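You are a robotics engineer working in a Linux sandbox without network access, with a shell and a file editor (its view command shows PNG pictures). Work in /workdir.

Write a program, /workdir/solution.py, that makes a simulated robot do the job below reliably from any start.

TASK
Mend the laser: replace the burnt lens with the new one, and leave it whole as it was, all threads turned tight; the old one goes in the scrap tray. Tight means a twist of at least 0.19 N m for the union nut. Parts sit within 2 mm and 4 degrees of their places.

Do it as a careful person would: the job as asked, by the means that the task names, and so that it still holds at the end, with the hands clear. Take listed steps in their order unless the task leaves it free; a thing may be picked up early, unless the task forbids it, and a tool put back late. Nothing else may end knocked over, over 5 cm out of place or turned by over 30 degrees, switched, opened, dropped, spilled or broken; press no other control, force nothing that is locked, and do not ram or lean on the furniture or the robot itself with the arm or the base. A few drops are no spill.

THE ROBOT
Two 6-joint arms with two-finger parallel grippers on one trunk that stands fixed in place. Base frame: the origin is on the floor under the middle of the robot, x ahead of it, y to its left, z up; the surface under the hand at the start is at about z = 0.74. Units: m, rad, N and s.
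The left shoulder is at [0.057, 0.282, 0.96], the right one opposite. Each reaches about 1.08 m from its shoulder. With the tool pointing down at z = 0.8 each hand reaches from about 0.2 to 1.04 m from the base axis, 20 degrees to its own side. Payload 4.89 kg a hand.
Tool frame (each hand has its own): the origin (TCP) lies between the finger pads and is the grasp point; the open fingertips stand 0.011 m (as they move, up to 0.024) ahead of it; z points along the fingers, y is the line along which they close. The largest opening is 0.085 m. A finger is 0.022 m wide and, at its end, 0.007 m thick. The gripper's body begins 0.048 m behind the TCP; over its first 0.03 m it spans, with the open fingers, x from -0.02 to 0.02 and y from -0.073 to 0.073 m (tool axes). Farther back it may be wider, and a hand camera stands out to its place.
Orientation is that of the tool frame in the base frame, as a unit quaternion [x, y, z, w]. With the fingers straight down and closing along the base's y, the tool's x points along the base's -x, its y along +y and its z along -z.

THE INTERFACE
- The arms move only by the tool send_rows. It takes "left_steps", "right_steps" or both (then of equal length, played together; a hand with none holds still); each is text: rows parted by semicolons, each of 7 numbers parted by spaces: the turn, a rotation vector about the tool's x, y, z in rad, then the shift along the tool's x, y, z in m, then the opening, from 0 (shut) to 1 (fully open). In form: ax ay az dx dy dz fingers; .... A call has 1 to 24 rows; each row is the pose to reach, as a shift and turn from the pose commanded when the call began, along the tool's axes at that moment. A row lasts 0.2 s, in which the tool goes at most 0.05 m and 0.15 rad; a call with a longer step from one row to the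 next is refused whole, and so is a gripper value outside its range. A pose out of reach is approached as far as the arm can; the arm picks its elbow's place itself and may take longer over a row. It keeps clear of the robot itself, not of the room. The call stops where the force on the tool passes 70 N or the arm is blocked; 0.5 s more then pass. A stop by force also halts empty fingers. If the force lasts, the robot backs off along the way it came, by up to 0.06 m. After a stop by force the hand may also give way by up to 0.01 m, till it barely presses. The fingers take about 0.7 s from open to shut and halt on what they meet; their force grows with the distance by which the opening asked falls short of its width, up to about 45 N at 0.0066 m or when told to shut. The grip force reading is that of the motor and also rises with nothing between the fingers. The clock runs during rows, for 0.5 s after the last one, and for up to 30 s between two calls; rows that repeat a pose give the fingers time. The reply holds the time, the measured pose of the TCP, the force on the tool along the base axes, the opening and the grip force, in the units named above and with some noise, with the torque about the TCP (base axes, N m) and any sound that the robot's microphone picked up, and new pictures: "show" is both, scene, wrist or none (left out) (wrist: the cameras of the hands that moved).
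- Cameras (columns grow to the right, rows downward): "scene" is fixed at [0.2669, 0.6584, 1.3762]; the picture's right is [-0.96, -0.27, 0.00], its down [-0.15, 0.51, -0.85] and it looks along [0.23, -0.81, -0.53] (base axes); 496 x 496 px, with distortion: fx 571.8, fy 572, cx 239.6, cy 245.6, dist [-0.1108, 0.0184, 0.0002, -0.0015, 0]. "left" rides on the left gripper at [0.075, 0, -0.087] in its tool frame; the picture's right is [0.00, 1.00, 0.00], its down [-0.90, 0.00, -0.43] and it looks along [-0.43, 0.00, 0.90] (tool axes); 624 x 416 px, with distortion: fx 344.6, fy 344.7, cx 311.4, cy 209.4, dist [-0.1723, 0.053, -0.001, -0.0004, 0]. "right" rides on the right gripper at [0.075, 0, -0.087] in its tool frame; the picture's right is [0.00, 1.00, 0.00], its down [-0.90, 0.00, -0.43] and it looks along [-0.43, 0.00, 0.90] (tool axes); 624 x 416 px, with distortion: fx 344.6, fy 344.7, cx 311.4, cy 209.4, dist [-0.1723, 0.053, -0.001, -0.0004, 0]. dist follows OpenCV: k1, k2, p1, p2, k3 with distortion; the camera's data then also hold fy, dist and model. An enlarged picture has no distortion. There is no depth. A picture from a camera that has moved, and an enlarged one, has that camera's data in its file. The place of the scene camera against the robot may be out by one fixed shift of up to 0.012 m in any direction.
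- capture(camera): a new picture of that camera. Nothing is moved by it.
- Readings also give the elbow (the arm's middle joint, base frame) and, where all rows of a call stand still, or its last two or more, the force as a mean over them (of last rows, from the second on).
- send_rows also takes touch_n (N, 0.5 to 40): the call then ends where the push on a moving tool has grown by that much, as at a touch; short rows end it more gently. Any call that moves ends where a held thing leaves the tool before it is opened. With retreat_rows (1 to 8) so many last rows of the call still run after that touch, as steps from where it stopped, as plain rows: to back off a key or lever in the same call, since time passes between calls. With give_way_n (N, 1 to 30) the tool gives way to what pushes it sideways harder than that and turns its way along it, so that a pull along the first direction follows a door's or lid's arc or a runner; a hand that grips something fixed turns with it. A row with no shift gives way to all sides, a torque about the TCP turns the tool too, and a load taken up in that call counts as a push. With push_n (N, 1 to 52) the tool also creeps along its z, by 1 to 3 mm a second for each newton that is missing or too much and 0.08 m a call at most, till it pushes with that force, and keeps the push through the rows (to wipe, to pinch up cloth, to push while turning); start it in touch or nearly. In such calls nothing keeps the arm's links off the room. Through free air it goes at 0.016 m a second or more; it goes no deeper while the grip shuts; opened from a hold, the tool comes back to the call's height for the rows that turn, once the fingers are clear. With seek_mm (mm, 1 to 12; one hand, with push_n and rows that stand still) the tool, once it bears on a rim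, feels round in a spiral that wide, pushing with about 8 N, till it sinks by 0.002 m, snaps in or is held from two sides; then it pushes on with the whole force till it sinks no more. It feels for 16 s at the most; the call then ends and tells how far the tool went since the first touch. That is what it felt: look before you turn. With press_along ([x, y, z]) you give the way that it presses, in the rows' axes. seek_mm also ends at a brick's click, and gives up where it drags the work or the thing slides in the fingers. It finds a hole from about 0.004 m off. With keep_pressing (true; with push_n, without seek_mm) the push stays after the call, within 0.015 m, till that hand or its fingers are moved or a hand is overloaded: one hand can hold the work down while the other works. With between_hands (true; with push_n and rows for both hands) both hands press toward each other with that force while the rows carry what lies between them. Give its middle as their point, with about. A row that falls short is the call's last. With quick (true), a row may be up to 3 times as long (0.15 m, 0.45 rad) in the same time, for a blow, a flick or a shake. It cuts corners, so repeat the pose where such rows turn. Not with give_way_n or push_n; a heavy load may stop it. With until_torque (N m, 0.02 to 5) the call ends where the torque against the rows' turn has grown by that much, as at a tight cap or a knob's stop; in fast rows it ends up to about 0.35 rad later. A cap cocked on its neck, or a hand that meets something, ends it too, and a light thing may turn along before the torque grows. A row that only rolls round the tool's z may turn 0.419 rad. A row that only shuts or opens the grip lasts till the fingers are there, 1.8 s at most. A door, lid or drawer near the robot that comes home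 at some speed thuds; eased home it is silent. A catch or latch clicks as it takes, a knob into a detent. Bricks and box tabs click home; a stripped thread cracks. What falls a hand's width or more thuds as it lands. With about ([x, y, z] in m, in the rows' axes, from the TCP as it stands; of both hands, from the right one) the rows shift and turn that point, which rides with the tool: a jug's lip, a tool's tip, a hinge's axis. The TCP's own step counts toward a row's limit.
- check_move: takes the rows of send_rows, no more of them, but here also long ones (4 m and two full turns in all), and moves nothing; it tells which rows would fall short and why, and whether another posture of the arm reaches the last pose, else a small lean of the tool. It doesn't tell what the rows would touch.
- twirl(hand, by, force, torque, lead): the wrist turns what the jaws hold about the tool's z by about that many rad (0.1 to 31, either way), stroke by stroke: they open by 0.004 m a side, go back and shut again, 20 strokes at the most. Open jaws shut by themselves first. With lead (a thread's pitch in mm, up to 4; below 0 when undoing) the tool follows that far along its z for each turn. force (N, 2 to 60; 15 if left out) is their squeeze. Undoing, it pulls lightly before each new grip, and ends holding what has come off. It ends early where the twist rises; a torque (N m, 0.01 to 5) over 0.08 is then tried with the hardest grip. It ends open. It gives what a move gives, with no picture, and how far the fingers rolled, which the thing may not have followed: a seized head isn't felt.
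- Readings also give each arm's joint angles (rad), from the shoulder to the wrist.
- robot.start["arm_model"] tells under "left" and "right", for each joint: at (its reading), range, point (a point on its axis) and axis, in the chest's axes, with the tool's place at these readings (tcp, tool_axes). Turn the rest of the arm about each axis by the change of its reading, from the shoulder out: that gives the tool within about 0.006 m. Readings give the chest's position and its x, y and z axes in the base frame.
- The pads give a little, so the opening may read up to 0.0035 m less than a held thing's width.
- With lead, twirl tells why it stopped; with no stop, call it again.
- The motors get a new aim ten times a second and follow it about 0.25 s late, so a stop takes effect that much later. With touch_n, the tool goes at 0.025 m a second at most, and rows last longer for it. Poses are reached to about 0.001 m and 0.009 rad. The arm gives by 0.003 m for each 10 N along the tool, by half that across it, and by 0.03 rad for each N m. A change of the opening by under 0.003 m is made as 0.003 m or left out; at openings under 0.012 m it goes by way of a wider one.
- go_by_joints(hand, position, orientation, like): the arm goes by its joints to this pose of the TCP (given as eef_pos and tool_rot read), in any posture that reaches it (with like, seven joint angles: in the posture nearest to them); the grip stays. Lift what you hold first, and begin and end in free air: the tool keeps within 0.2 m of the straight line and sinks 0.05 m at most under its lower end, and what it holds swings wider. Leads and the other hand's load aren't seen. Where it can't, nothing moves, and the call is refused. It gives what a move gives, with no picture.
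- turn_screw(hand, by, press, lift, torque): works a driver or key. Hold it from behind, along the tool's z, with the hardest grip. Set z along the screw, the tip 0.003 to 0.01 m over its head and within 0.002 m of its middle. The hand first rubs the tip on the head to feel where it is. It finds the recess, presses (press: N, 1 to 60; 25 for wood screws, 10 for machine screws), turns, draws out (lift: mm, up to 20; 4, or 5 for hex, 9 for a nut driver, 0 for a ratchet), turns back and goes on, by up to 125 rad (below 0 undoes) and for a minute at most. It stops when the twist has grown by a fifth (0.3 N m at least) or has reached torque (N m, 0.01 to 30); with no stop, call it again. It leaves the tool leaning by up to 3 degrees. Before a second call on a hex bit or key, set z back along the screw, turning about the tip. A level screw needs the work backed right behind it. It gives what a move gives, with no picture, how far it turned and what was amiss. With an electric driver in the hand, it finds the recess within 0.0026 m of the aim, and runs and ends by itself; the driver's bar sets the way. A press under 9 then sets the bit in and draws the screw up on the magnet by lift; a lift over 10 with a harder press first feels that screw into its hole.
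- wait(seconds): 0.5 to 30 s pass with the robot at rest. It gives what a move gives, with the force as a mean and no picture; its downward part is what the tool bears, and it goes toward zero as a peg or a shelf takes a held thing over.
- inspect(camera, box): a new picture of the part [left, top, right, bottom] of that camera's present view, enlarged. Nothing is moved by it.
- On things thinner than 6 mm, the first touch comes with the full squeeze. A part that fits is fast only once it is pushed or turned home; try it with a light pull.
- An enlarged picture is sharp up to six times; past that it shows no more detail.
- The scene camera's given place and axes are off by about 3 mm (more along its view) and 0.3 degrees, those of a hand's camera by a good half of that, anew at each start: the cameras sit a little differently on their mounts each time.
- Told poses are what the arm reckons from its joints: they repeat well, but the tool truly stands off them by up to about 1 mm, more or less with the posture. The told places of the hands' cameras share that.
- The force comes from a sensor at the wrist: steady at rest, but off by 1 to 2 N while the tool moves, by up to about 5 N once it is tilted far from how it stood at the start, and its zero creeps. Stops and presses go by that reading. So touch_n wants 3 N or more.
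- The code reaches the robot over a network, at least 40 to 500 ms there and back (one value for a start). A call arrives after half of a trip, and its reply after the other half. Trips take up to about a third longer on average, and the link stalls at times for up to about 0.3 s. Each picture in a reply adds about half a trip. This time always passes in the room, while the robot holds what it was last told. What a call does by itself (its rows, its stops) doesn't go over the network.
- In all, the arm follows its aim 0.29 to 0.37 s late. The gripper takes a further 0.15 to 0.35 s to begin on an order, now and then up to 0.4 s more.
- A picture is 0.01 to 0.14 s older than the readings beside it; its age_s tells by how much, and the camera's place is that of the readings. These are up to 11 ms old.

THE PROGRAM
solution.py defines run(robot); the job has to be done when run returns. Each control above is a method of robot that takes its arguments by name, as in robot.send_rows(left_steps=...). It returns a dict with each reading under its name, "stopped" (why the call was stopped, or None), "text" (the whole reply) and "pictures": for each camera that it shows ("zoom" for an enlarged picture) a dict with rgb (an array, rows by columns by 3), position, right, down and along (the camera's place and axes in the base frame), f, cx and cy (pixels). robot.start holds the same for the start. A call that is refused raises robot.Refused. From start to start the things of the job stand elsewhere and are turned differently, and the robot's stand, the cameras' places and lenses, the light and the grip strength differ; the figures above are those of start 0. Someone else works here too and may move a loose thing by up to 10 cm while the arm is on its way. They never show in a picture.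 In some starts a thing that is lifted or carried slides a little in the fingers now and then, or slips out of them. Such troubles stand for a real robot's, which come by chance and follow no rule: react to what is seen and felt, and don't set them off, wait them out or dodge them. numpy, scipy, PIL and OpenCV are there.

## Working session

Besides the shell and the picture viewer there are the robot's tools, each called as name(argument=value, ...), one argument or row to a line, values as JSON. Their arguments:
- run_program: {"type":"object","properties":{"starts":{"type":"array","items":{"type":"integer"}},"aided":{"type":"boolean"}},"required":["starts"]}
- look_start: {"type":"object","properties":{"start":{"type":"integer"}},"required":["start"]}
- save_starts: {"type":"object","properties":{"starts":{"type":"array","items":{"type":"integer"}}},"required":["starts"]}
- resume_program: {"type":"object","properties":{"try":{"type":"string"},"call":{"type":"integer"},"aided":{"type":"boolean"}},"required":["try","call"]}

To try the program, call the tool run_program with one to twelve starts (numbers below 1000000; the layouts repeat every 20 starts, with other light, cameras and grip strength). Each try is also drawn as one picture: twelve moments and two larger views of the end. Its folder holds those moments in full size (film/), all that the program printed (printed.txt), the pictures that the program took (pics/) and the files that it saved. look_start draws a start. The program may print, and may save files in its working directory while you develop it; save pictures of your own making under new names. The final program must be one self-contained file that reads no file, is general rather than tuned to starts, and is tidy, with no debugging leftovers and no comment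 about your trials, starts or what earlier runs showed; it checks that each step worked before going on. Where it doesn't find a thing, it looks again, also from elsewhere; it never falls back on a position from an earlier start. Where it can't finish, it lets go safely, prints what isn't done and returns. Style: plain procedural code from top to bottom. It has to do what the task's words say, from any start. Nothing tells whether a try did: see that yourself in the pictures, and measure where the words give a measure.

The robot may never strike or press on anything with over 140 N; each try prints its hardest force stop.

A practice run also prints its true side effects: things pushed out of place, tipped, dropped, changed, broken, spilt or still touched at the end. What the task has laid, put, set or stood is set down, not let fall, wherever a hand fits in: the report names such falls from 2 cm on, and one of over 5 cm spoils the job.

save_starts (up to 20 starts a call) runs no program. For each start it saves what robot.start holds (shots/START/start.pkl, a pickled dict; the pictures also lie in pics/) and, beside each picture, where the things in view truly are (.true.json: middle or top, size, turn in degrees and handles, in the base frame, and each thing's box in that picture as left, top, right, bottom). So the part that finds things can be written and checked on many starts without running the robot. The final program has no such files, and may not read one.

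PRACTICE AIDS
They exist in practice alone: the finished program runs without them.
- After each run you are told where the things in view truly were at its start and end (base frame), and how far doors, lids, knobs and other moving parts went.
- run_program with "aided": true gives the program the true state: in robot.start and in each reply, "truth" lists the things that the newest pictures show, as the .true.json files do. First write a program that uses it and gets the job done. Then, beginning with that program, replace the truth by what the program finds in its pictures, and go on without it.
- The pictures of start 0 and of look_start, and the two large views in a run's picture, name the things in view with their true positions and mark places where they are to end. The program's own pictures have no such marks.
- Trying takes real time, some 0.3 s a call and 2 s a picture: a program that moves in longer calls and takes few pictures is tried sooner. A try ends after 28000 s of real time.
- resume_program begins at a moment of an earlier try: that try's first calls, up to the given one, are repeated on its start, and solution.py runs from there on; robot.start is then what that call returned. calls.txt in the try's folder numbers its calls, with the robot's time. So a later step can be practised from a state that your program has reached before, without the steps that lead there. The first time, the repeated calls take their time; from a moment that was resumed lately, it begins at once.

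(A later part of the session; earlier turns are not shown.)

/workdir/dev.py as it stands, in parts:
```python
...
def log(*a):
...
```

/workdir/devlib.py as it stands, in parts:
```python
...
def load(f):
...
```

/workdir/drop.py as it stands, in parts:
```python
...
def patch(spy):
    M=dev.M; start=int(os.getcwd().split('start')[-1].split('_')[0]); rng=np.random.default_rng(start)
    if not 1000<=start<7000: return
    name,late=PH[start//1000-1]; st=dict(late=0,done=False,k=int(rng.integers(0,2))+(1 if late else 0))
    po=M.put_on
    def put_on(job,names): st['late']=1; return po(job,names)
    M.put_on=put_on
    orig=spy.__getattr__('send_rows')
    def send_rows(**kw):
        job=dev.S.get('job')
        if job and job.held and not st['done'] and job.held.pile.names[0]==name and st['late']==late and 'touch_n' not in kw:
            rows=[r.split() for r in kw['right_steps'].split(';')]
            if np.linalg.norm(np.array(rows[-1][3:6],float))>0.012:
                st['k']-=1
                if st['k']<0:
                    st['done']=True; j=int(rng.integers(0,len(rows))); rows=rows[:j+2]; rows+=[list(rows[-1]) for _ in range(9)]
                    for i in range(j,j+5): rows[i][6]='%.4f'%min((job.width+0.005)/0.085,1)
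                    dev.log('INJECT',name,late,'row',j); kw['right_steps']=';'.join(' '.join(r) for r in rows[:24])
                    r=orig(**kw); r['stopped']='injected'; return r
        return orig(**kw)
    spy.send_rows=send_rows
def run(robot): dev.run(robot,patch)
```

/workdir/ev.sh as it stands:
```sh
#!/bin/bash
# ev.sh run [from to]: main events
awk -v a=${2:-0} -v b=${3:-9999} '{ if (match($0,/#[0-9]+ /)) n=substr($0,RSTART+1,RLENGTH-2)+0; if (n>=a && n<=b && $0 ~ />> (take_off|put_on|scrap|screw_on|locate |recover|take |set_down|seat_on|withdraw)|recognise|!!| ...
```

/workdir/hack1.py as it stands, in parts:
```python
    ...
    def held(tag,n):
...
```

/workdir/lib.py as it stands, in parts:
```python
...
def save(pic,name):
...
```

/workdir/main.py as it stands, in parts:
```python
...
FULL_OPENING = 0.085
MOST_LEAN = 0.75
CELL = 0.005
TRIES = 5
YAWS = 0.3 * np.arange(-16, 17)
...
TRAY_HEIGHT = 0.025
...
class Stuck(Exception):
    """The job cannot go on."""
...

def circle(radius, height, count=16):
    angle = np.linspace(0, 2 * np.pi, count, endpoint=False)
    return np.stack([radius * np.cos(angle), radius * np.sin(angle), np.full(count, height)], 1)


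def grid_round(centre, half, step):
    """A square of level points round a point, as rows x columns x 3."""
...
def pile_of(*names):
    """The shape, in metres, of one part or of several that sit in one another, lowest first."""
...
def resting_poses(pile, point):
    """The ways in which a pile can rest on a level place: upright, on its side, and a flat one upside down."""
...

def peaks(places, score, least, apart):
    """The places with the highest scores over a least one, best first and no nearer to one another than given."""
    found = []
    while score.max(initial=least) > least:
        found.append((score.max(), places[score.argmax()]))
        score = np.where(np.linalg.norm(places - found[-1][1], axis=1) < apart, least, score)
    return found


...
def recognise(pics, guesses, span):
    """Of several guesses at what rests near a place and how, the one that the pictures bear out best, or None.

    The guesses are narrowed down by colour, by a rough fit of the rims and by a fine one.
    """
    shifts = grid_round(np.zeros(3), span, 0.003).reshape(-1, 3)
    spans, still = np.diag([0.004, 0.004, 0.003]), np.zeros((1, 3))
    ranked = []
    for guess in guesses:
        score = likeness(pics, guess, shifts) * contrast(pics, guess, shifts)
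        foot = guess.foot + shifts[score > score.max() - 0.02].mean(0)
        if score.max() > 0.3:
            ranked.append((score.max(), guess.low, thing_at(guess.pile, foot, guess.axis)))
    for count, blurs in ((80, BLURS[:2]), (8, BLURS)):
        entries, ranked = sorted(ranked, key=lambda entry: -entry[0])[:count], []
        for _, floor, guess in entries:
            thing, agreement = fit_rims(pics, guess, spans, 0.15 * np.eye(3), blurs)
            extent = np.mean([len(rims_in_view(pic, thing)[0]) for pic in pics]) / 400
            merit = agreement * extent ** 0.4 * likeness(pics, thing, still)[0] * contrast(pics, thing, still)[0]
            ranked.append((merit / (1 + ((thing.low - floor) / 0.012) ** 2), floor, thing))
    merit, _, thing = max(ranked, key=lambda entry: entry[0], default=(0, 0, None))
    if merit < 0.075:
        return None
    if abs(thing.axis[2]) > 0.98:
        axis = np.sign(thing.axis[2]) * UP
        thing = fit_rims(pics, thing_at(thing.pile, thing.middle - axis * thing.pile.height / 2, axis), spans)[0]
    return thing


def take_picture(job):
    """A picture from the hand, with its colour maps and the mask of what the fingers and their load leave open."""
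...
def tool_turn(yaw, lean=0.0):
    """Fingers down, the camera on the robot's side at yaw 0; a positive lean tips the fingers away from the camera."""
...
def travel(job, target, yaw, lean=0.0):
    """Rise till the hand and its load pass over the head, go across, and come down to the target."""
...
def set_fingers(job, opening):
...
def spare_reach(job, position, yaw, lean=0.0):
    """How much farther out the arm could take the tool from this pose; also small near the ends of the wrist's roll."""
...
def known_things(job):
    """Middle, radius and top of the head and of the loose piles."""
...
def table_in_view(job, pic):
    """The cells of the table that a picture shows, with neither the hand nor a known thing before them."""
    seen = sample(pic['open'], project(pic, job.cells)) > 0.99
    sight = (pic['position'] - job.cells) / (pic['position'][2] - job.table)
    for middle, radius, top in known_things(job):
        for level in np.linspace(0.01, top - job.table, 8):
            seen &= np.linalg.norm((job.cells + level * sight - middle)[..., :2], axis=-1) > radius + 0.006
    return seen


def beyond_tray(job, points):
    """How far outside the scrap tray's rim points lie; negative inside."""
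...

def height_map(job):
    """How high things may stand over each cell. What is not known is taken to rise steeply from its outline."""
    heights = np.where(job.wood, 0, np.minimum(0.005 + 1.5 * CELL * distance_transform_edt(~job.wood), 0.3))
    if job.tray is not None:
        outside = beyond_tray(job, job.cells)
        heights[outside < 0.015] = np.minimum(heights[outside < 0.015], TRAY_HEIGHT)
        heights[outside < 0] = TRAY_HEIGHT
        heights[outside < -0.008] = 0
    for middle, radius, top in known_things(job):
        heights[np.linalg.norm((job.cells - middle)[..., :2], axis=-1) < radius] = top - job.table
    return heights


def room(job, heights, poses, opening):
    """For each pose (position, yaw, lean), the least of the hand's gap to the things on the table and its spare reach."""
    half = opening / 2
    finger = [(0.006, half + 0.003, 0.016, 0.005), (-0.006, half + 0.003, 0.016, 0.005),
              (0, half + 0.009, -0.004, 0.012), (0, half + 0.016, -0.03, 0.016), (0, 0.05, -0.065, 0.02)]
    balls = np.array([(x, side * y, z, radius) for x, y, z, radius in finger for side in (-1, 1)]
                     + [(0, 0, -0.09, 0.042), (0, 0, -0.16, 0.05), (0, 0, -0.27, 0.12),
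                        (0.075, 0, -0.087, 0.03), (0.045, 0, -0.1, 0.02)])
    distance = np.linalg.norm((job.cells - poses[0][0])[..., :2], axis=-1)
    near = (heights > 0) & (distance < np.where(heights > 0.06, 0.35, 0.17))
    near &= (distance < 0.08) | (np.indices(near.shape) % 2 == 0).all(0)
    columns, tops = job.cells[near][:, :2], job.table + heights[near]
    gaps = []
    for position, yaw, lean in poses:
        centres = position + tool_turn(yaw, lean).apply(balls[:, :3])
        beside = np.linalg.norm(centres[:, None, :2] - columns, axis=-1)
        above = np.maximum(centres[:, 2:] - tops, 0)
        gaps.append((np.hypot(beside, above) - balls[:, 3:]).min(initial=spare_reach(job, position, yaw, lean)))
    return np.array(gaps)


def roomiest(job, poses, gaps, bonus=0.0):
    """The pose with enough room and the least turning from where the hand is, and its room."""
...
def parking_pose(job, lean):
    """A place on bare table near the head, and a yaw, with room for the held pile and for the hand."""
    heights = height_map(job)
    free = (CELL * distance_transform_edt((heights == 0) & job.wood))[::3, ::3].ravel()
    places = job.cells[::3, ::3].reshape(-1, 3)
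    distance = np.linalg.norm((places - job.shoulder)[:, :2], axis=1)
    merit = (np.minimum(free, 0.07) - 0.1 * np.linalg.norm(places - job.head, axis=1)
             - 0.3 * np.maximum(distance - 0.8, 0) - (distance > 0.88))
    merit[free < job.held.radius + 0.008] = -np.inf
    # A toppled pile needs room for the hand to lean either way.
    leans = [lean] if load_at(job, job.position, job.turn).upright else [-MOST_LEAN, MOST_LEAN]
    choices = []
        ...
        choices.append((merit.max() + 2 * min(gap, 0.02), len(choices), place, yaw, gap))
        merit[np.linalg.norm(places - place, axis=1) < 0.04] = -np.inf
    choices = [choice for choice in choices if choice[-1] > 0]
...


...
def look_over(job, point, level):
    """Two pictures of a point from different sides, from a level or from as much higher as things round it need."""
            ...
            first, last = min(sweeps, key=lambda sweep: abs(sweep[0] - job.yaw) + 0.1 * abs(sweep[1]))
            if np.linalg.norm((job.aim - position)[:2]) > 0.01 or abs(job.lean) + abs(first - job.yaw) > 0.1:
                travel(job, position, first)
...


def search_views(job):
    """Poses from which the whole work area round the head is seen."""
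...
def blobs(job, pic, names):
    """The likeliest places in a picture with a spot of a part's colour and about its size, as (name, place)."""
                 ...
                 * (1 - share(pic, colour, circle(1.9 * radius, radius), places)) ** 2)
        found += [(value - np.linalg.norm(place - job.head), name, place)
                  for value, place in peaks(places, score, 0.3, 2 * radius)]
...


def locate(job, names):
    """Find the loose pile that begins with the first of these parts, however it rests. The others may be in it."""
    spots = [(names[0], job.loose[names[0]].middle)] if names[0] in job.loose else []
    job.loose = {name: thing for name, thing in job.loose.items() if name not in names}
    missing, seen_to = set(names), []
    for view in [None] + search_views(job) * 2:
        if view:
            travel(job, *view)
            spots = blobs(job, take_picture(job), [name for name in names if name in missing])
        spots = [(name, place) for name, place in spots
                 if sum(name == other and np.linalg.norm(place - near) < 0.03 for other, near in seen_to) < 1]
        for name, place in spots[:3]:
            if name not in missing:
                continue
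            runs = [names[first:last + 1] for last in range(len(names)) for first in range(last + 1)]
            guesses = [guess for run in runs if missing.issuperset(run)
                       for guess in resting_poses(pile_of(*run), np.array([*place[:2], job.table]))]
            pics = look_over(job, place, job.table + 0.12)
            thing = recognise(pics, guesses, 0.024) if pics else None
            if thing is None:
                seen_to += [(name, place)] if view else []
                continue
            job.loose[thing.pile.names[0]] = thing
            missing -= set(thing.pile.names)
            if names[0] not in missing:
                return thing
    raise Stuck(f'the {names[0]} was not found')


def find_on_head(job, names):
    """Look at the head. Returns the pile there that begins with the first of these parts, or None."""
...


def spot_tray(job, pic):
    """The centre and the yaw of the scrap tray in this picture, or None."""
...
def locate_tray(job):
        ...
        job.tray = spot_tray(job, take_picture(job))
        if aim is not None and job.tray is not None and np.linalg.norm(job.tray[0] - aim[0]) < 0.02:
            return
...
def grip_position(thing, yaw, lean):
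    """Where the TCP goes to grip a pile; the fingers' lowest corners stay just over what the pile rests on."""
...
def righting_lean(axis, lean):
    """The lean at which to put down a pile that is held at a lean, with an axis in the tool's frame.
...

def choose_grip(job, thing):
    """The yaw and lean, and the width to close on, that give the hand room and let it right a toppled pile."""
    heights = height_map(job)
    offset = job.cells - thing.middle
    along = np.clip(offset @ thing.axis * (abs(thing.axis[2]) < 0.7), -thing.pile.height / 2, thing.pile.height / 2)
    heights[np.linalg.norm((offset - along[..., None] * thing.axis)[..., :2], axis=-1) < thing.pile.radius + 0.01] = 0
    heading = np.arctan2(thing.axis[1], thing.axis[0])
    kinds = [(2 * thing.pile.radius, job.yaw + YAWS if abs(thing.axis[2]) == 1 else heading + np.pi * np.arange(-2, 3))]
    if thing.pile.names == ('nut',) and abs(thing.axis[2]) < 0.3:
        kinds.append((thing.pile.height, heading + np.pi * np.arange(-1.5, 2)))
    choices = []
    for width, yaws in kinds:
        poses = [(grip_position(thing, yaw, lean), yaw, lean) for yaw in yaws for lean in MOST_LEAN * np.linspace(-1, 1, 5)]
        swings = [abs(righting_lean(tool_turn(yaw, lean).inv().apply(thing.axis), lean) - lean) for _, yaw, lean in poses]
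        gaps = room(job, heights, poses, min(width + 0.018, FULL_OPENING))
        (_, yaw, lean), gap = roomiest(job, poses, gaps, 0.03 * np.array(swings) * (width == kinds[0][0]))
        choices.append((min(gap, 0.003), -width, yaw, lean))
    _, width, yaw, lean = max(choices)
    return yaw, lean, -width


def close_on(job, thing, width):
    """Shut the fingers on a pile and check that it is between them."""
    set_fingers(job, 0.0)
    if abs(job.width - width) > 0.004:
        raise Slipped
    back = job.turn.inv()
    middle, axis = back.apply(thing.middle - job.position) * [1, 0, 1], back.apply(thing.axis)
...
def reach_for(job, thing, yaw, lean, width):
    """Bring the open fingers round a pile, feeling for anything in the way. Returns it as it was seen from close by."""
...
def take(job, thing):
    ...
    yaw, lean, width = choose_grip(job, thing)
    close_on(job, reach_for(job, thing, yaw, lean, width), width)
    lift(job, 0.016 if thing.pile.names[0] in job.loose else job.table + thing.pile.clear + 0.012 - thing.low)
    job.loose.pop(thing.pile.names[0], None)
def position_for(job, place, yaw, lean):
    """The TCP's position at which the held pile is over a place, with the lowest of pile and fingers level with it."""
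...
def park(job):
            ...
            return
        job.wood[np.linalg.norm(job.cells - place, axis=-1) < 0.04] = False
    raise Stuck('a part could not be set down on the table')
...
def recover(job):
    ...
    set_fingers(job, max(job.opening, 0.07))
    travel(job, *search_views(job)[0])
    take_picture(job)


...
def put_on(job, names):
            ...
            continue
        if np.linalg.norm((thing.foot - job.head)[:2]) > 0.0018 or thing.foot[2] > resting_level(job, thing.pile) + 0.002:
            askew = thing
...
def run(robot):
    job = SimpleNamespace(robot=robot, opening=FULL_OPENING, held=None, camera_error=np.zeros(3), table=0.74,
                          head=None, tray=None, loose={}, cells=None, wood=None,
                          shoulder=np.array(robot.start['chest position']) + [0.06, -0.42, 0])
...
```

```bash
cd /workdir && python3 - <<'EOF'
import re
s=open('main.py').read()
def rep(a,b,n=1):
    global s
    assert s.count(a)>=1,a
    s=s.replace(a,b)
rep('''def circle(radius, height, count=16):''','''def apart(points, point):
    """The level distance."""
    return np.linalg.norm((points - point)[..., :2], axis=-1)


def circle(radius, height, count=16):''')
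rep("np.linalg.norm((job.cells + level * sight - middle)[..., :2], axis=-1) > radius + 0.006","apart(job.cells + level * sight, middle) > radius + 0.006")
old=s[s.index("def height_map(job):"):s.index("def room(job")]
rep(old,'''def height_map(job, spared=lambda points: False):
    """How high things may stand over each cell, but for one in a spared area.

    What is not known is taken to rise steeply from its outline.
    """
    bare = job.wood | spared(job.cells)
    heights = np.where(bare, 0, np.minimum(0.005 + 1.5 * CELL * distance_transform_edt(~bare), 0.3))
    if job.tray is not None:
        outside = beyond_tray(job, job.cells)
        heights[outside < 0.015] = np.minimum(heights[outside < 0.015], TRAY_HEIGHT)
        heights[outside < 0] = TRAY_HEIGHT
        heights[outside < -0.008] = 0
    for middle, radius, top in known_things(job):
        if not spared(middle):
            heights[apart(job.cells, middle) < radius] = top - job.table
    return heights


''')
rep("distance = np.linalg.norm((job.cells - poses[0][0])[..., :2], axis=-1)","distance = apart(job.cells, poses[0][0])")
rep("distance = np.linalg.norm((places - job.shoulder)[:, :2], axis=1)","distance = apart(places, job.shoulder)")
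rep("""    merit = (np.minimum(free, 0.07) - 0.1 * np.linalg.norm(places - job.head, axis=1)
             - 0.3 * np.maximum(distance - 0.8, 0) - (distance > 0.88))""","""    merit = np.minimum(free, 0.07) - 0.1 * apart(places, job.head)
    merit -= 0.3 * np.maximum(distance - 0.8, 0) + (distance > 0.88)""")
rep("merit[np.linalg.norm(places - place, axis=1) < 0.04] = -np.inf","merit[apart(places, place) < 0.04] = -np.inf")
rep("score = np.where(np.linalg.norm(places - found[-1][1], axis=1) < apart, least, score)","score = np.where(apart(places, found[-1][1]) < spacing, least, score)")
rep("def peaks(places, score, least, apart):","def peaks(places, score, least, spacing):")
rep("""    heights = height_map(job)
    heights[np.linalg.norm((job.cells - point)[..., :2], axis=-1) < 0.035] = 0
""","""    heights = height_map(job, lambda points: apart(points, point) < 0.035)
""")
rep("if np.linalg.norm((job.aim - position)[:2]) > 0.01 or","if apart(job.aim, position) > 0.01 or")
rep("value - np.linalg.norm(place - job.head)","value - apart(place, job.head)")
rep("job.wood[np.linalg.norm(job.cells - place, axis=-1) < 0.04] = False","job.wood[apart(job.cells, place) < 0.04] = False")
rep("if np.linalg.norm((thing.foot - job.head)[:2]) > 0.0018 or","if apart(thing.foot, job.head) > 0.0018 or")
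rep("np.linalg.norm(job.tray[0] - aim[0]) < 0.02","apart(job.tray[0], aim[0]) < 0.02")
old=s[s.index("def choose_grip(job, thing):"):s.index("def close_on(job")]
rep(old,'''def choose_grip(job, thing):
    """The yaw and lean, and the width to close on, that give the hand room and let it right a toppled pile."""
    def covered(points):
        along = np.clip((points - thing.foot) @ thing.axis, 0, thing.pile.height)
        return apart(points, thing.foot + np.multiply.outer(along, thing.axis)) < thing.pile.radius + 0.01

    heights = height_map(job, covered)
    heading = np.arctan2(thing.axis[1], thing.axis[0])
    kinds = [(2 * thing.pile.radius, job.yaw + YAWS if abs(thing.axis[2]) == 1 else heading + np.pi * np.arange(-2, 3))]
    if thing.pile.names == ('nut',) and abs(thing.axis[2]) < 0.3:
        kinds.append((thing.pile.height, heading + np.pi * np.arange(-1.5, 2)))
    choices = []
    for width, yaws in kinds:
        poses = [(grip_position(thing, yaw, lean), yaw, lean) for yaw in yaws for lean in LEANS]
        turns = [tool_turn(yaw, lean).as_matrix() for _, yaw, lean in poses]
        gaps = room(job, heights, poses, min(width + 0.018, FULL_OPENING))
        for failed in job.failed_grips:
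            gaps -= [0.02 * (abs(turn[:, 1] @ failed[:, 1]) > 0.9 and turn[:, 2] @ failed[:, 2] > 0.95) for turn in turns]
        swings = np.array([abs(righting_lean(thing.axis @ turn, lean) - lean) for turn, (*_, lean) in zip(turns, poses)])
        to_be_righted = width == kinds[0][0] and thing.pile.names != ('burnt lens',)
        (_, yaw, lean), gap = roomiest(job, poses, gaps, 0.03 * swings * to_be_righted)
        choices.append((min(gap, 0.003), -width, yaw, lean))
    _, width, yaw, lean = max(choices)
    return yaw, lean, -width


''')
rep("MOST_LEAN = 0.75\n","MOST_LEAN = 0.75\nLEANS = MOST_LEAN * np.linspace(-1, 1, 5)\n")
rep("for lean in MOST_LEAN * np.linspace(-1, 1, 5)]","for lean in LEANS]")
rep("""    close_on(job, reach_for(job, thing, yaw, lean, width), width)
""","""    job.failed_grips.append(tool_turn(yaw, lean).as_matrix())
    close_on(job, reach_for(job, thing, yaw, lean, width), width)
    job.failed_grips = []
""")
rep("head=None, tray=None, loose={}, cells=None, wood=None,","head=None, tray=None, loose={}, cells=None, wood=None, failed_grips=[],")
rep("""    travel(job, *search_views(job)[0])
    take_picture(job)
""","""    travel(job, *search_views(job)[0])
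    job.tray = spot_tray(job, take_picture(job)) or job.tray
""")
old=s[s.index("def locate(job, names):"):s.index("def find_on_head(job")]
rep(old,'''def locate(job, names):
    """Find the loose pile that begins with the first of these parts, however it rests. The others may be in it."""
    spots = [(names[0], job.loose[names[0]].middle)] if names[0] in job.loose else []
    job.loose = {name: thing for name, thing in job.loose.items() if name not in names}
    runs = [names[first:last + 1] for last in range(len(names)) for first in range(last + 1)]
    missing, in_vain = set(names), []
    for view in [None] + search_views(job) * 2:
        if view:
            travel(job, *view)
            spots = [(name, place) for name, place in blobs(job, take_picture(job), sorted(missing))
                     if not any(name == other and apart(place, near) < 0.03 for other, near in in_vain)]
        for name, place in spots[:3]:
            if name not in missing:
                continue
            guesses = [guess for run in runs if missing.issuperset(run)
                       for guess in resting_poses(pile_of(*run), np.array([*place[:2], job.table]))]
            thing = recognise(look_over(job, place, job.table + 0.12), guesses, 0.024)
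            if thing:
                job.loose[thing.pile.names[0]] = thing
                missing -= set(thing.pile.names)
            elif view:
                in_vain.append((name, place))
            if names[0] not in missing:
                return thing
    raise Stuck(f'the {names[0]} was not found')


''')
rep('''    shifts = grid_round(np.zeros(3), span, 0.003).reshape(-1, 3)
''','''    if not pics:
        return None
    shifts = grid_round(np.zeros(3), span, 0.003).reshape(-1, 3)
''')
open('main.py','w').write(s)
EOF
for s in 2021 4023 5024 6025; do echo == $s; n=$(./ev.sh 022_start$s | grep INJECT | cut -d' ' -f1); ./ev.sh 022_start$s $n $((n+75)) 125 | grep -v -e '>> take ' -e '!! [a-z_]* Slipped'; done
```

```text
== 2021
101 >> set_down [651.7 20.4 739.9] 0.744 0.004
101 INJECT seal ring 0 row 3
102  w 0.0 g 19.6 heard: thud
102 >> recover 
112 << recognise n4 None merit 0.000 pic20
112 >> scrap_burnt_lens 
117 << recognise n1 <burnt foot [530.3 14.6 814.9] tilt 0 hd 0> merit 0.187 pic22
117 << choose_grip (-0.001, 0.000, 0.044)
128 >> set_down [ 598.7 -121.1 743.9] -0.299 0.000
136 >> locate (burnt lens)
141 << recognise n18 <burnt foot [ 598.4 -123.3 743. ] tilt 0 hd 0> merit 0.171 pic27
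141 >> put_on (new lens)
141 >> locate (new lens)
149 << recognise n18 <new foot [489.5 155.2 738.3] tilt 0 hd 0> merit 0.179 pic29
149 << choose_grip (-0.303, 0.000, 0.044)
159 >> seat_on_head 
165 << seat_on_head True
173 << recognise n1 <new foot [530.6 15. 814. ] tilt 0 hd 0> merit 0.203 pic34
173 >> put_on (seal ring, powder ring, inner cone, outer cone)
173 >> locate (seal ring, powder ring, inner cone, outer cone)
== 4023
163 >> seat_on_head 
163 INJECT new lens 1 row 0
164 >> recover 
174 << recognise n1 None merit 0.000 pic34
174 >> locate (new lens)
184 << recognise n18 <new foot [639.7 122. 739.1] tilt 0 hd 0> merit 0.152 pic37
184 << choose_grip (1.200, 0.000, 0.044)
194 >> seat_on_head 
200 << seat_on_head True
208 << recognise n1 <new foot [531. 64.3 815.4] tilt 0 hd 0> merit 0.175 pic42
208 >> put_on (seal ring, powder ring, inner cone, outer cone)
208 >> locate (seal ring, powder ring, inner cone, outer cone)
216 << recognise n285 <seal+powder+inner+outer foot [474.6 -66.8 740.9] tilt 0 hd 0> merit 0.192 pic44
216 << choose_grip (1.199, 0.000, 0.044)
226 >> seat_on_head 
232 << seat_on_head True
== 5024
238 >> seat_on_head 
238 INJECT seal ring 1 row 2
239 >> recover 
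249 << recognise n4 None merit 0.000 pic53
249 >> locate (seal ring, powder ring, inner cone, outer cone)
258 << recognise n285 <seal+powder+inner+outer foot [588.3 -5.5 740.2] tilt 0 hd 0> merit 0.187 pic56
258 << choose_grip (1.501, 0.000, 0.044)
268 >> seat_on_head 
274 << seat_on_head True
282 << recognise n4 <seal+powder+inner+outer foot [480.2 -83.9 827.1] tilt 0 hd 0> merit 0.191 pic61
282 >> put_on (nut)
282 >> locate (nut)
289 << recognise n18 <nut foot [366.1 -81.2 740. ] tilt 0 hd 0> merit 0.224 pic63
289 << choose_grip (-1.800, 0.000, 0.058)
299 >> seat_on_head 
305 << seat_on_head True
313 << recognise n1 <nut foot [480.1 -84.8 808.4] tilt 0 hd 0> merit 0.210 pic68
313 >> screw_on 
== 6025
254 >> seat_on_head 
254 INJECT nut 1 row 1
255 >> recover 
265 << recognise n1 None merit 0.000 pic55
265 >> locate (nut)
275 << recognise n18 <nut foot [542. 70.5 740.5] tilt 0 hd 0> merit 0.260 pic58
275 << choose_grip (1.798, 0.000, 0.058)
285 >> seat_on_head 
291 << seat_on_head True
299 << recognise n1 <nut foot [429.6 64.9 808.5] tilt 0 hd 0> merit 0.239 pic63
299 >> screw_on 
```

```bash
cd /workdir && python3 - <<'EOF'
d=open('drop.py').read()
d=d.replace("    if not 1000<=start<7000: return\n","""    if 7000<=start<10000: return topple(spy,start,rng)
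    if not 1000<=start<7000: return
""")
d=d.replace("def run(robot)","""def topple(spy,start,rng):
    M=dev.M; name=['nut','seal ring','new lens'][start//1000-7]; st={}
    def wrap(fn):
        def w(job,*a):
            if job.held.pile.names[0]!=name or st: return fn(job,*a)
            st['done']=1; lean=rng.choice([-1,1])*{'nut':.75,'seal ring':.7,'new lens':1.0}[name]
            M.travel(job,[*job.aim[:2],max(job.aim[2],job.table+.12)],job.yaw)
            place,yaw=M.parking_pose(job,lean); h={'nut':.004,'seal ring':rng.uniform(.01,.05),'new lens':rng.uniform(.05,.12)}[name]
            M.travel(job,M.position_for(job,place+h*M.UP,yaw,lean),yaw,lean); dev.log('INJECT topple',name,h)
            job.held=None; M.set_fingers(job,job.width+.006); M.set_fingers(job,.085); raise M.Slipped
        return w
    M.park=wrap(M.park); M.seat_on_head=wrap(M.seat_on_head)
def run(robot)""")
open('drop.py','w').write(d)
EOF
```

```text
(no output)
```

run_program(
  starts=[7001,8003,8004,9008],
  aided=true,
)

```text
start 7001: the program ran to its end; ended at 567 s after 318 calls; force stops 0; side effects: none; picture: runs/023_start7001/film.png
truly, at the start (base frame, m): new lens middle [0.489, 0.155, 0.748], turned 68.0 degrees; outer cone middle [0.53, 0.015, 0.876], turned -90.0 degrees; union nut middle [0.53, 0.015, 0.839], turned -90.0 degrees; scrap tray top [0.599, -0.12, 0.744], turned 104.0 degrees; black sample mount middle [0.55, -0.25, 0.75], turned -90.0 degrees; green sample mount middle [0.44, -0.25, 0.75], turned -90.0 degrees; blue tray middle [0.605, 0.358, 0.757], turned -90.0 degrees; sample box left side middle [0.503, -0.339, 0.741], turned to 0.0 degrees (shut 90.0, open 0.0); scrap tray middle [0.599, -0.12, 0.752], turned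 -76.0 degrees; sample box left back ear middle [0.599, -0.339, 0.741], turned to 0.0 degrees (shut 90.0, open 0.0); sample box left front ear middle [0.406, -0.339, 0.741], turned to 0.0 degrees (shut 90.0, open 0.0); nozzle tip middle [0.455, 0.312, 0.756], turned 90.0 degrees; sample box left lid wing middle [0.693, -0.348, 0.741], turned to 0.0 degrees (shut 90.0, open 0.0); sample box middle [0.503, -0.45, 0.741], turned -90.0 degrees; nozzle tip middle [0.455, 0.262, 0.756], turned 90.0 degrees; sample box back wall middle [0.6, -0.45, 0.741], turned to -0.0 degrees (shut 90.0, open 0.0)
truly, at the end (base frame, m): inner cone middle [0.529, 0.015, 0.867], turned -90.0 degrees; outer cone middle [0.529, 0.015, 0.876], turned -90.0 degrees; union nut middle [0.53, 0.015, 0.839], turned -101.0 degrees; burnt lens middle [0.598, -0.12, 0.752], turned -141.0 degrees; scrap tray top [0.599, -0.12, 0.744], turned 104.0 degrees; scrap tray middle [0.599, -0.12, 0.752], turned -76.0 degrees; head leaflet middle [0.815, 0.005, 0.873], turned -100.0 degrees; nozzle tip middle [0.455, 0.262, 0.756], turned 90.0 degrees; black sample mount middle [0.55, -0.25, 0.75], turned -90.0 degrees; nozzle tip middle [0.405, 0.262, 0.756], turned 90.0 degrees; green sample mount middle [0.44, -0.25, 0.75], turned -90.0 degrees; nozzle tip middle [0.455, 0.312, 0.756], turned 90.0 degrees; nozzle tip middle [0.405, 0.312, 0.756], turned 90.0 degrees; nozzle tip middle [0.355, 0.262, 0.756], turned 90.0 degrees; nozzle tip middle [0.355, 0.312, 0.756], turned 90.0 degrees; blue tray middle [0.605, 0.358, 0.757], turned -90.0 degrees
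truly, parts that move: sample box left side turns from 90 (shut) to 0 (open) degrees: 0 at the start, 0 to 0 on the way, 0 at the end; sample box left back ear turns from 90 (shut) to 0 (open) degrees: 0 at the start, 0 to 0 on the way, 0 at the end; sample box left front ear turns from 90 (shut) to 0 (open) degrees: 0 at the start, 0 to 0 on the way, 0 at the end; sample box left lid wing turns from 90 (shut) to 0 (open) degrees: 0 at the start, 0 to 0 on the way, 0 at the end; sample box back wall turns from 90 (shut) to 0 (open) degrees: -0 at the start, -0 to -0 on the way, -0 at the end; sample box front wall turns from 90 (shut) to 0 (open) degrees: -0 at the start, -0 to -0 on the way, -0 at the end; sample box wall top turns from 90 (shut) to 0 (open) degrees: 0 at the start, 0 to 0 on the way, 0 at the end; sample box lid turns from 90 (shut) to 0 (open) degrees: 0 at the start, 0 to 0 on the way, 0 at the end
Done: the new lens is in, the nut is tight (0.46 N m) and the burnt lens is in the scrap tray.

start 8003: the program ran to its end; ended at 1043 s after 625 calls; force stops 0; side effects: none; picture: runs/023_start8003/film.png
truly, at the start (base frame, m): new lens middle [0.638, 0.118, 0.748], turned 112.0 degrees; outer cone middle [0.53, 0.065, 0.876], turned -90.0 degrees; union nut middle [0.53, 0.065, 0.839], turned -90.0 degrees; scrap tray top [0.637, -0.054, 0.744], turned 107.0 degrees; black sample mount middle [0.55, -0.2, 0.75], turned -90.0 degrees; sample box left back ear middle [0.599, -0.289, 0.741], turned to 0.0 degrees (shut 90.0, open 0.0); sample box left side middle [0.503, -0.289, 0.741], turned to 0.0 degrees (shut 90.0, open 0.0); blue tray middle [0.605, 0.408, 0.757], turned -90.0 degrees; green sample mount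 middle [0.44, -0.2, 0.75], turned -90.0 degrees; sample box left lid wing middle [0.693, -0.298, 0.741], turned to 0.0 degrees (shut 90.0, open 0.0); sample box back wall middle [0.6, -0.4, 0.741], turned to -0.0 degrees (shut 90.0, open 0.0); sample box left front ear middle [0.406, -0.289, 0.741], turned to 0.0 degrees (shut 90.0, open 0.0); sample box middle [0.503, -0.4, 0.741], turned -90.0 degrees; scrap tray middle [0.637, -0.054, 0.752], turned -73.0 degrees; sample box lid middle [0.691, -0.4, 0.741], turned to 0.0 degrees (shut 90.0, open 0.0); nozzle tip middle [0.455, 0.312, 0.756], turned 90.0 degrees
truly, at the end (base frame, m): new lens middle [0.53, 0.065, 0.823], turned 106.0 degrees; seal ring middle [0.433, -0.093, 0.762], turned -125.0 degrees; powder ring middle [0.446, 0.188, 0.748], turned -90.0 degrees; inner cone middle [0.487, 0.182, 0.762], turned -91.0 degrees; outer cone middle [0.511, 0.189, 0.755], turned -75.0 degrees; union nut middle [0.412, 0.069, 0.775], turned 87.0 degrees; burnt lens middle [0.637, -0.053, 0.752], turned -107.0 degrees; scrap tray top [0.637, -0.054, 0.744], turned 107.0 degrees; scrap tray middle [0.637, -0.054, 0.752], turned -73.0 degrees; head leaflet middle [0.844, 0.093, 0.873], turned -94.0 degrees; nozzle tip middle [0.455, 0.312, 0.756], turned 90.0 degrees; nozzle tip middle [0.455, 0.362, 0.756], turned 90.0 degrees; black sample mount middle [0.55, -0.2, 0.75], turned -90.0 degrees; nozzle tip middle [0.405, 0.362, 0.756], turned 90.0 degrees; nozzle tip middle [0.405, 0.312, 0.756], turned 90.0 degrees; nozzle tip middle [0.355, 0.362, 0.756], turned 90.0 degrees
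truly, parts that move: sample box left back ear turns from 90 (shut) to 0 (open) degrees: 0 at the start, 0 to 0 on the way, 0 at the end; sample box left side turns from 90 (shut) to 0 (open) degrees: 0 at the start, 0 to 0 on the way, 0 at the end; sample box left lid wing turns from 90 (shut) to 0 (open) degrees: 0 at the start, 0 to 0 on the way, 0 at the end; sample box back wall turns from 90 (shut) to 0 (open) degrees: -0 at the start, -0 to -0 on the way, -0 at the end; sample box left front ear turns from 90 (shut) to 0 (open) degrees: 0 at the start, 0 to 0 on the way, 0 at the end; sample box lid turns from 90 (shut) to 0 (open) degrees: 0 at the start, 0 to 0 on the way, 0 at the end; sample box front wall turns from 90 (shut) to 0 (open) degrees: -0 at the start, -0 to -0 on the way, -0 at the end; sample box wall top turns from 90 (shut) to 0 (open) degrees: 0 at the start, 0 to 0 on the way, 0 at the end
Not finished: the seal ring could not be seated

start 8004: the program ran to its end; ended at 1073 s after 692 calls; force stops 0; side effects: none; picture: runs/023_start8004/film.png
truly, at the start (base frame, m): new lens middle [0.414, 0.016, 0.748], turned 164.0 degrees; outer cone middle [0.48, -0.085, 0.876], turned -90.0 degrees; union nut middle [0.48, -0.085, 0.839], turned -90.0 degrees; scrap tray top [0.612, -0.166, 0.744], turned 62.0 degrees; sample box left lid wing middle [0.643, -0.448, 0.741], turned to 0.0 degrees (shut 90.0, open 0.0); sample box left back ear middle [0.549, -0.439, 0.741], turned to 0.0 degrees (shut 90.0, open 0.0); sample box lid middle [0.641, -0.55, 0.741], turned to 0.0 degrees (shut 90.0, open 0.0); sample box back wall middle [0.55, -0.55, 0.741], turned to -0.0 degrees (shut 90.0, open 0.0); nozzle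 tip middle [0.405, 0.162, 0.756], turned 90.0 degrees; box leaflet middle [0.869, -0.55, 0.873], turned -90.0 degrees; blue tray middle [0.555, 0.258, 0.757], turned -90.0 degrees; nozzle tip middle [0.405, 0.212, 0.756], turned 90.0 degrees; sample box lid flap middle [0.727, -0.55, 0.741], turned to 0.0 degrees (shut 90.0, open 0.0); black sample mount middle [0.5, -0.35, 0.75], turned -90.0 degrees; sample box left side middle [0.453, -0.439, 0.741], turned to 0.0 degrees (shut 90.0, open 0.0); nozzle tip middle [0.355, 0.162, 0.756], turned 90.0 degrees
truly, at the end (base frame, m): new lens middle [0.48, -0.085, 0.823], turned 164.0 degrees; seal ring middle [0.48, -0.085, 0.834], turned -98.0 degrees; powder ring middle [0.48, -0.085, 0.845], turned -98.0 degrees; inner cone middle [0.48, -0.085, 0.867], turned -143.0 degrees; outer cone middle [0.643, 0.054, 0.755], turned -28.0 degrees; union nut middle [0.365, -0.081, 0.775], turned 101.0 degrees; burnt lens middle [0.611, -0.165, 0.752], turned -90.0 degrees; scrap tray top [0.612, -0.166, 0.744], turned 62.0 degrees; sample box left back ear middle [0.549, -0.439, 0.741], turned to 0.0 degrees (shut 90.0, open 0.0); black sample mount middle [0.5, -0.35, 0.75], turned -90.0 degrees; sample box left side middle [0.453, -0.439, 0.741], turned to 0.0 degrees (shut 90.0, open 0.0); sample box left lid wing middle [0.643, -0.448, 0.741], turned to 0.0 degrees (shut 90.0, open 0.0); sample box back wall middle [0.55, -0.55, 0.741], turned to -0.0 degrees (shut 90.0, open 0.0); sample box middle [0.453, -0.55, 0.741], turned -90.0 degrees; sample box lid middle [0.641, -0.55, 0.741], turned to 0.0 degrees (shut 90.0, open 0.0); green sample mount middle [0.39, -0.35, 0.75], turned -90.0 degrees
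truly, parts that move: sample box left lid wing turns from 90 (shut) to 0 (open) degrees: 0 at the start, 0 to 0 on the way, 0 at the end; sample box left back ear turns from 90 (shut) to 0 (open) degrees: 0 at the start, 0 to 0 on the way, 0 at the end; sample box lid turns from 90 (shut) to 0 (open) degrees: 0 at the start, 0 to 0 on the way, 0 at the end; sample box back wall turns from 90 (shut) to 0 (open) degrees: -0 at the start, -0 to -0 on the way, -0 at the end; sample box lid flap turns from 90 (shut) to 0 (open) degrees: 0 at the start, 0 to 0 on the way, 0 at the end; sample box left side turns from 90 (shut) to 0 (open) degrees: 0 at the start, 0 to 0 on the way, 0 at the end; sample box right lid wing turns from 90 (shut) to 0 (open) degrees: 0 at the start, 0 to 0 on the way, 0 at the end; sample box right back ear turns from 90 (shut) to 0 (open) degrees: 0 at the start, 0 to 0 on the way, 0 at the end
Not finished: the inner cone was not found

start 9008: the program ran to its end; ended at 549 s after 331 calls; force stops 0; side effects: none; picture: runs/023_start9008/film.png
truly, at the start (base frame, m): new lens middle [0.464, 0.175, 0.748], turned 11.0 degrees; inner cone middle [0.43, 0.015, 0.867], turned -90.0 degrees; outer cone middle [0.43, 0.015, 0.876], turned -90.0 degrees; union nut middle [0.43, 0.015, 0.839], turned -90.0 degrees; scrap tray top [0.534, -0.134, 0.744], turned 65.0 degrees; scrap tray middle [0.534, -0.134, 0.752], turned -115.0 degrees; black sample mount middle [0.45, -0.25, 0.75], turned -90.0 degrees; head leaflet middle [0.75, 0.024, 0.873], turned -95.0 degrees; blue tray middle [0.505, 0.358, 0.757], turned -90.0 degrees; nozzle tip middle [0.355, 0.262, 0.756], turned 90.0 degrees; nozzle tip middle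 [0.355, 0.312, 0.756], turned 90.0 degrees; sample box left back ear middle [0.499, -0.339, 0.741], turned to 0.0 degrees (shut 90.0, open 0.0); sample box left lid wing middle [0.593, -0.348, 0.741], turned to 0.0 degrees (shut 90.0, open 0.0); nozzle tip middle [0.305, 0.262, 0.756], turned 90.0 degrees; green sample mount middle [0.34, -0.25, 0.75], turned -90.0 degrees; nozzle tip middle [0.305, 0.312, 0.756], turned 90.0 degrees
truly, at the end (base frame, m): new lens middle [0.43, 0.015, 0.823], turned 18.0 degrees; inner cone middle [0.429, 0.015, 0.867], turned -56.0 degrees; outer cone middle [0.429, 0.015, 0.876], turned -56.0 degrees; union nut middle [0.43, 0.015, 0.839], turned 81.0 degrees; burnt lens middle [0.534, -0.133, 0.752], turned -12.0 degrees; scrap tray top [0.534, -0.134, 0.744], turned 65.0 degrees; scrap tray middle [0.534, -0.134, 0.752], turned -115.0 degrees; head leaflet middle [0.75, 0.024, 0.873], turned -95.0 degrees; nozzle tip middle [0.355, 0.262, 0.756], turned 90.0 degrees; black sample mount middle [0.45, -0.25, 0.75], turned -90.0 degrees; nozzle tip middle [0.305, 0.262, 0.756], turned 90.0 degrees; green sample mount middle [0.34, -0.25, 0.75], turned -90.0 degrees; nozzle tip middle [0.255, 0.262, 0.756], turned 90.0 degrees; nozzle tip middle [0.355, 0.312, 0.756], turned 90.0 degrees; blue tray middle [0.505, 0.358, 0.757], turned -90.0 degrees; nozzle tip middle [0.305, 0.312, 0.756], turned 90.0 degrees
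truly, parts that move: sample box left back ear turns from 90 (shut) to 0 (open) degrees: 0 at the start, 0 to 0 on the way, 0 at the end; sample box left lid wing turns from 90 (shut) to 0 (open) degrees: 0 at the start, 0 to 0 on the way, 0 at the end; sample box left side turns from 90 (shut) to 0 (open) degrees: 0 at the start, 0 to 0 on the way, 0 at the end; sample box left front ear turns from 90 (shut) to 0 (open) degrees: 0 at the start, 0 to 0 on the way, 0 at the end; sample box back wall turns from 90 (shut) to 0 (open) degrees: -0 at the start, -0 to -0 on the way, -0 at the end; sample box lid turns from 90 (shut) to 0 (open) degrees: 0 at the start, 0 to 0 on the way, 0 at the end; sample box lid flap turns from 90 (shut) to 0 (open) degrees: 0 at the start, 0 to 0 on the way, 0 at the end
Done: the new lens is in, the nut is tight (0.44 N m) and the burnt lens is in the scrap tray.
```

```bash
cd /workdir && e(){ ./ev.sh $1 $2 $3 125 | grep -v -e '>> take ' -e '!! \(take\|park\|lift\) Slipped' -e '>> locate' -e 'heard: thud'; }; echo == 7001; e 023_start7001 225 290;  echo == 9008; e 023_start9008 160 230; echo == 8003; e 023_start8003 180 400
```

```text
== 7001
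240 << recognise n18 <nut foot [654.2 33.7 739.4] tilt 0 hd 0> merit 0.251 pic48
240 << choose_grip (3.063, 0.000, 0.058)
250 >> seat_on_head 
256 << seat_on_head True
264 << recognise n1 <nut foot [529.5 14.9 809.1] tilt 0 hd 0> merit 0.244 pic53
264 >> screw_on 
== 9008
167 INJECT topple new lens 0.08672308913591509
169 >> recover 
179 << recognise n1 None merit 0.000 pic34
189 << recognise n18 <new foot [305.2 -67.9 738. ] tilt 0 hd 0> merit 0.172 pic37
189 << choose_grip (1.499, 0.000, 0.044)
199 >> seat_on_head 
205 << seat_on_head True
213 << recognise n1 <new foot [429.9 16.3 814.3] tilt 0 hd 0> merit 0.181 pic42
213 >> put_on (seal ring, powder ring, inner cone, outer cone)
221 << recognise n285 <seal+powder+inner+outer foot [554.1 20.7 739.8] tilt 0 hd 0> merit 0.212 pic44
221 << choose_grip (1.497, 0.000, 0.044)
== 8003
185 << recognise n18 <new foot [626.4 116.5 738.8] tilt 0 hd 0> merit 0.154 pic37
185 << choose_grip (2.701, 0.000, 0.044)
195 >> seat_on_head 
201 << seat_on_head True
209 << recognise n1 <new foot [530.1 65.1 814.4] tilt 0 hd 0> merit 0.178 pic42
209 >> put_on (seal ring, powder ring, inner cone, outer cone)
219 << recognise n285 <powder foot [445.1 188. 755.1] tilt 180 hd 0> merit 0.170 pic45
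227 << recognise n117 <outer foot [496.5 184.2 763.8] tilt 123 hd 21> merit 0.130 pic47
234 << recognise n51 None merit 0.000 pic49
243 << recognise n51 <seal foot [379. 197.4 752.6] tilt 180 hd 0> merit 0.232 pic52
243 << choose_grip (0.299, -0.750, 0.044)
252 >> set_down [516.8 -80.4 739.8] -0.601 0.750
268 << recognise n285 <seal foot [508.9 -72.5 761.1] tilt 90 hd -33> merit 0.172 pic55
268 << choose_grip (-0.583, 0.000, 0.044)
277 >> set_down [651.8 99.6 739.8] -1.181 -0.001
290 << recognise n285 <seal foot [647.3 105.3 761.4] tilt 88 hd -69> merit 0.185 pic58
290 << choose_grip (-1.202, 0.000, 0.044)
299 >> set_down [441.8 -80.4 739.8] -0.901 -0.000
312 << recognise n285 <seal foot [436.6 -75.3 761.2] tilt 88 hd -52> merit 0.191 pic61
312 << choose_grip (-0.909, 0.000, 0.044)
321 >> set_down [531.8 -95.4 739.8] 0.291 0.001
334 << recognise n285 <seal foot [524.4 -95.4 761.7] tilt 88 hd 18> merit 0.181 pic64
334 << choose_grip (0.314, 0.000, 0.044)
343 >> set_down [456.8 -50.4 739.8] -0.586 0.000
356 << recognise n285 <seal foot [451.5 -46.3 760.7] tilt 88 hd -34> merit 0.174 pic67
356 << choose_grip (-0.598, 0.000, 0.044)
365 >> set_down [516.8 -95.4 739.8] -0.597 -0.002
378 << recognise n285 <seal foot [510.7 -91.2 761.1] tilt 88 hd -34> merit 0.177 pic70
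378 << choose_grip (-0.602, 0.000, 0.044)
387 >> set_down [426.8 -80.4 739.8] -0.900 0.000
400 << recognise n285 <seal foot [422. -74.7 761.1] tilt 88 hd -52> merit 0.173 pic73
400 << choose_grip (-0.911, 0.000, 0.044)
```

```bash
cd /workdir && cat > t7.py <<'EOF'
import sys,pickle,types
import main as M
from devlib import *
np.set_printoptions(precision=1,suppress=True,linewidth=200)
D=pickle.load(open('runs/023_start8003/dump.pkl','rb')); job=types.SimpleNamespace(**D['job'])
t=job.loose['seal ring']; print(t.foot,t.axis,list(job.loose))
def covered(points):
    along = np.clip((points - t.foot) @ t.axis, 0, t.pile.height)
    return M.apart(points, t.foot + np.multiply.outer(along, t.axis)) < t.pile.radius + 0.01
h=M.height_map(job,covered); hd=np.arctan2(t.axis[1],t.axis[0])
for yaw in (hd,hd+np.pi):
    poses=[(M.grip_position(t,yaw,l),yaw,l) for l in M.LEANS]; print(yaw,M.room(job,h,poses,.062)*1000,[round(M.spare_reach(job,*p),3) for p in poses])
im=cv2.applyColorMap(np.clip(h/0.1*255,0,255).astype(np.uint8),cv2.COLORMAP_JET)[...,::-1].copy(); im[h==0]=255; im[covered(job.cells)]//=2
Image.fromarray(cv2.resize(im[::-1,::-1],None,fx=4,fy=4,interpolation=0)).save('a.png')
EOF
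python3 t7.py
```

```text
Traceback (most recent call last):
  File "/workdir/t7.py", line 6, in <module>
    t=job.loose['seal ring']; print(t.foot,t.axis,list(job.loose))
      ~~~~~~~~~^^^^^^^^^^^^^
KeyError: 'seal ring'
```

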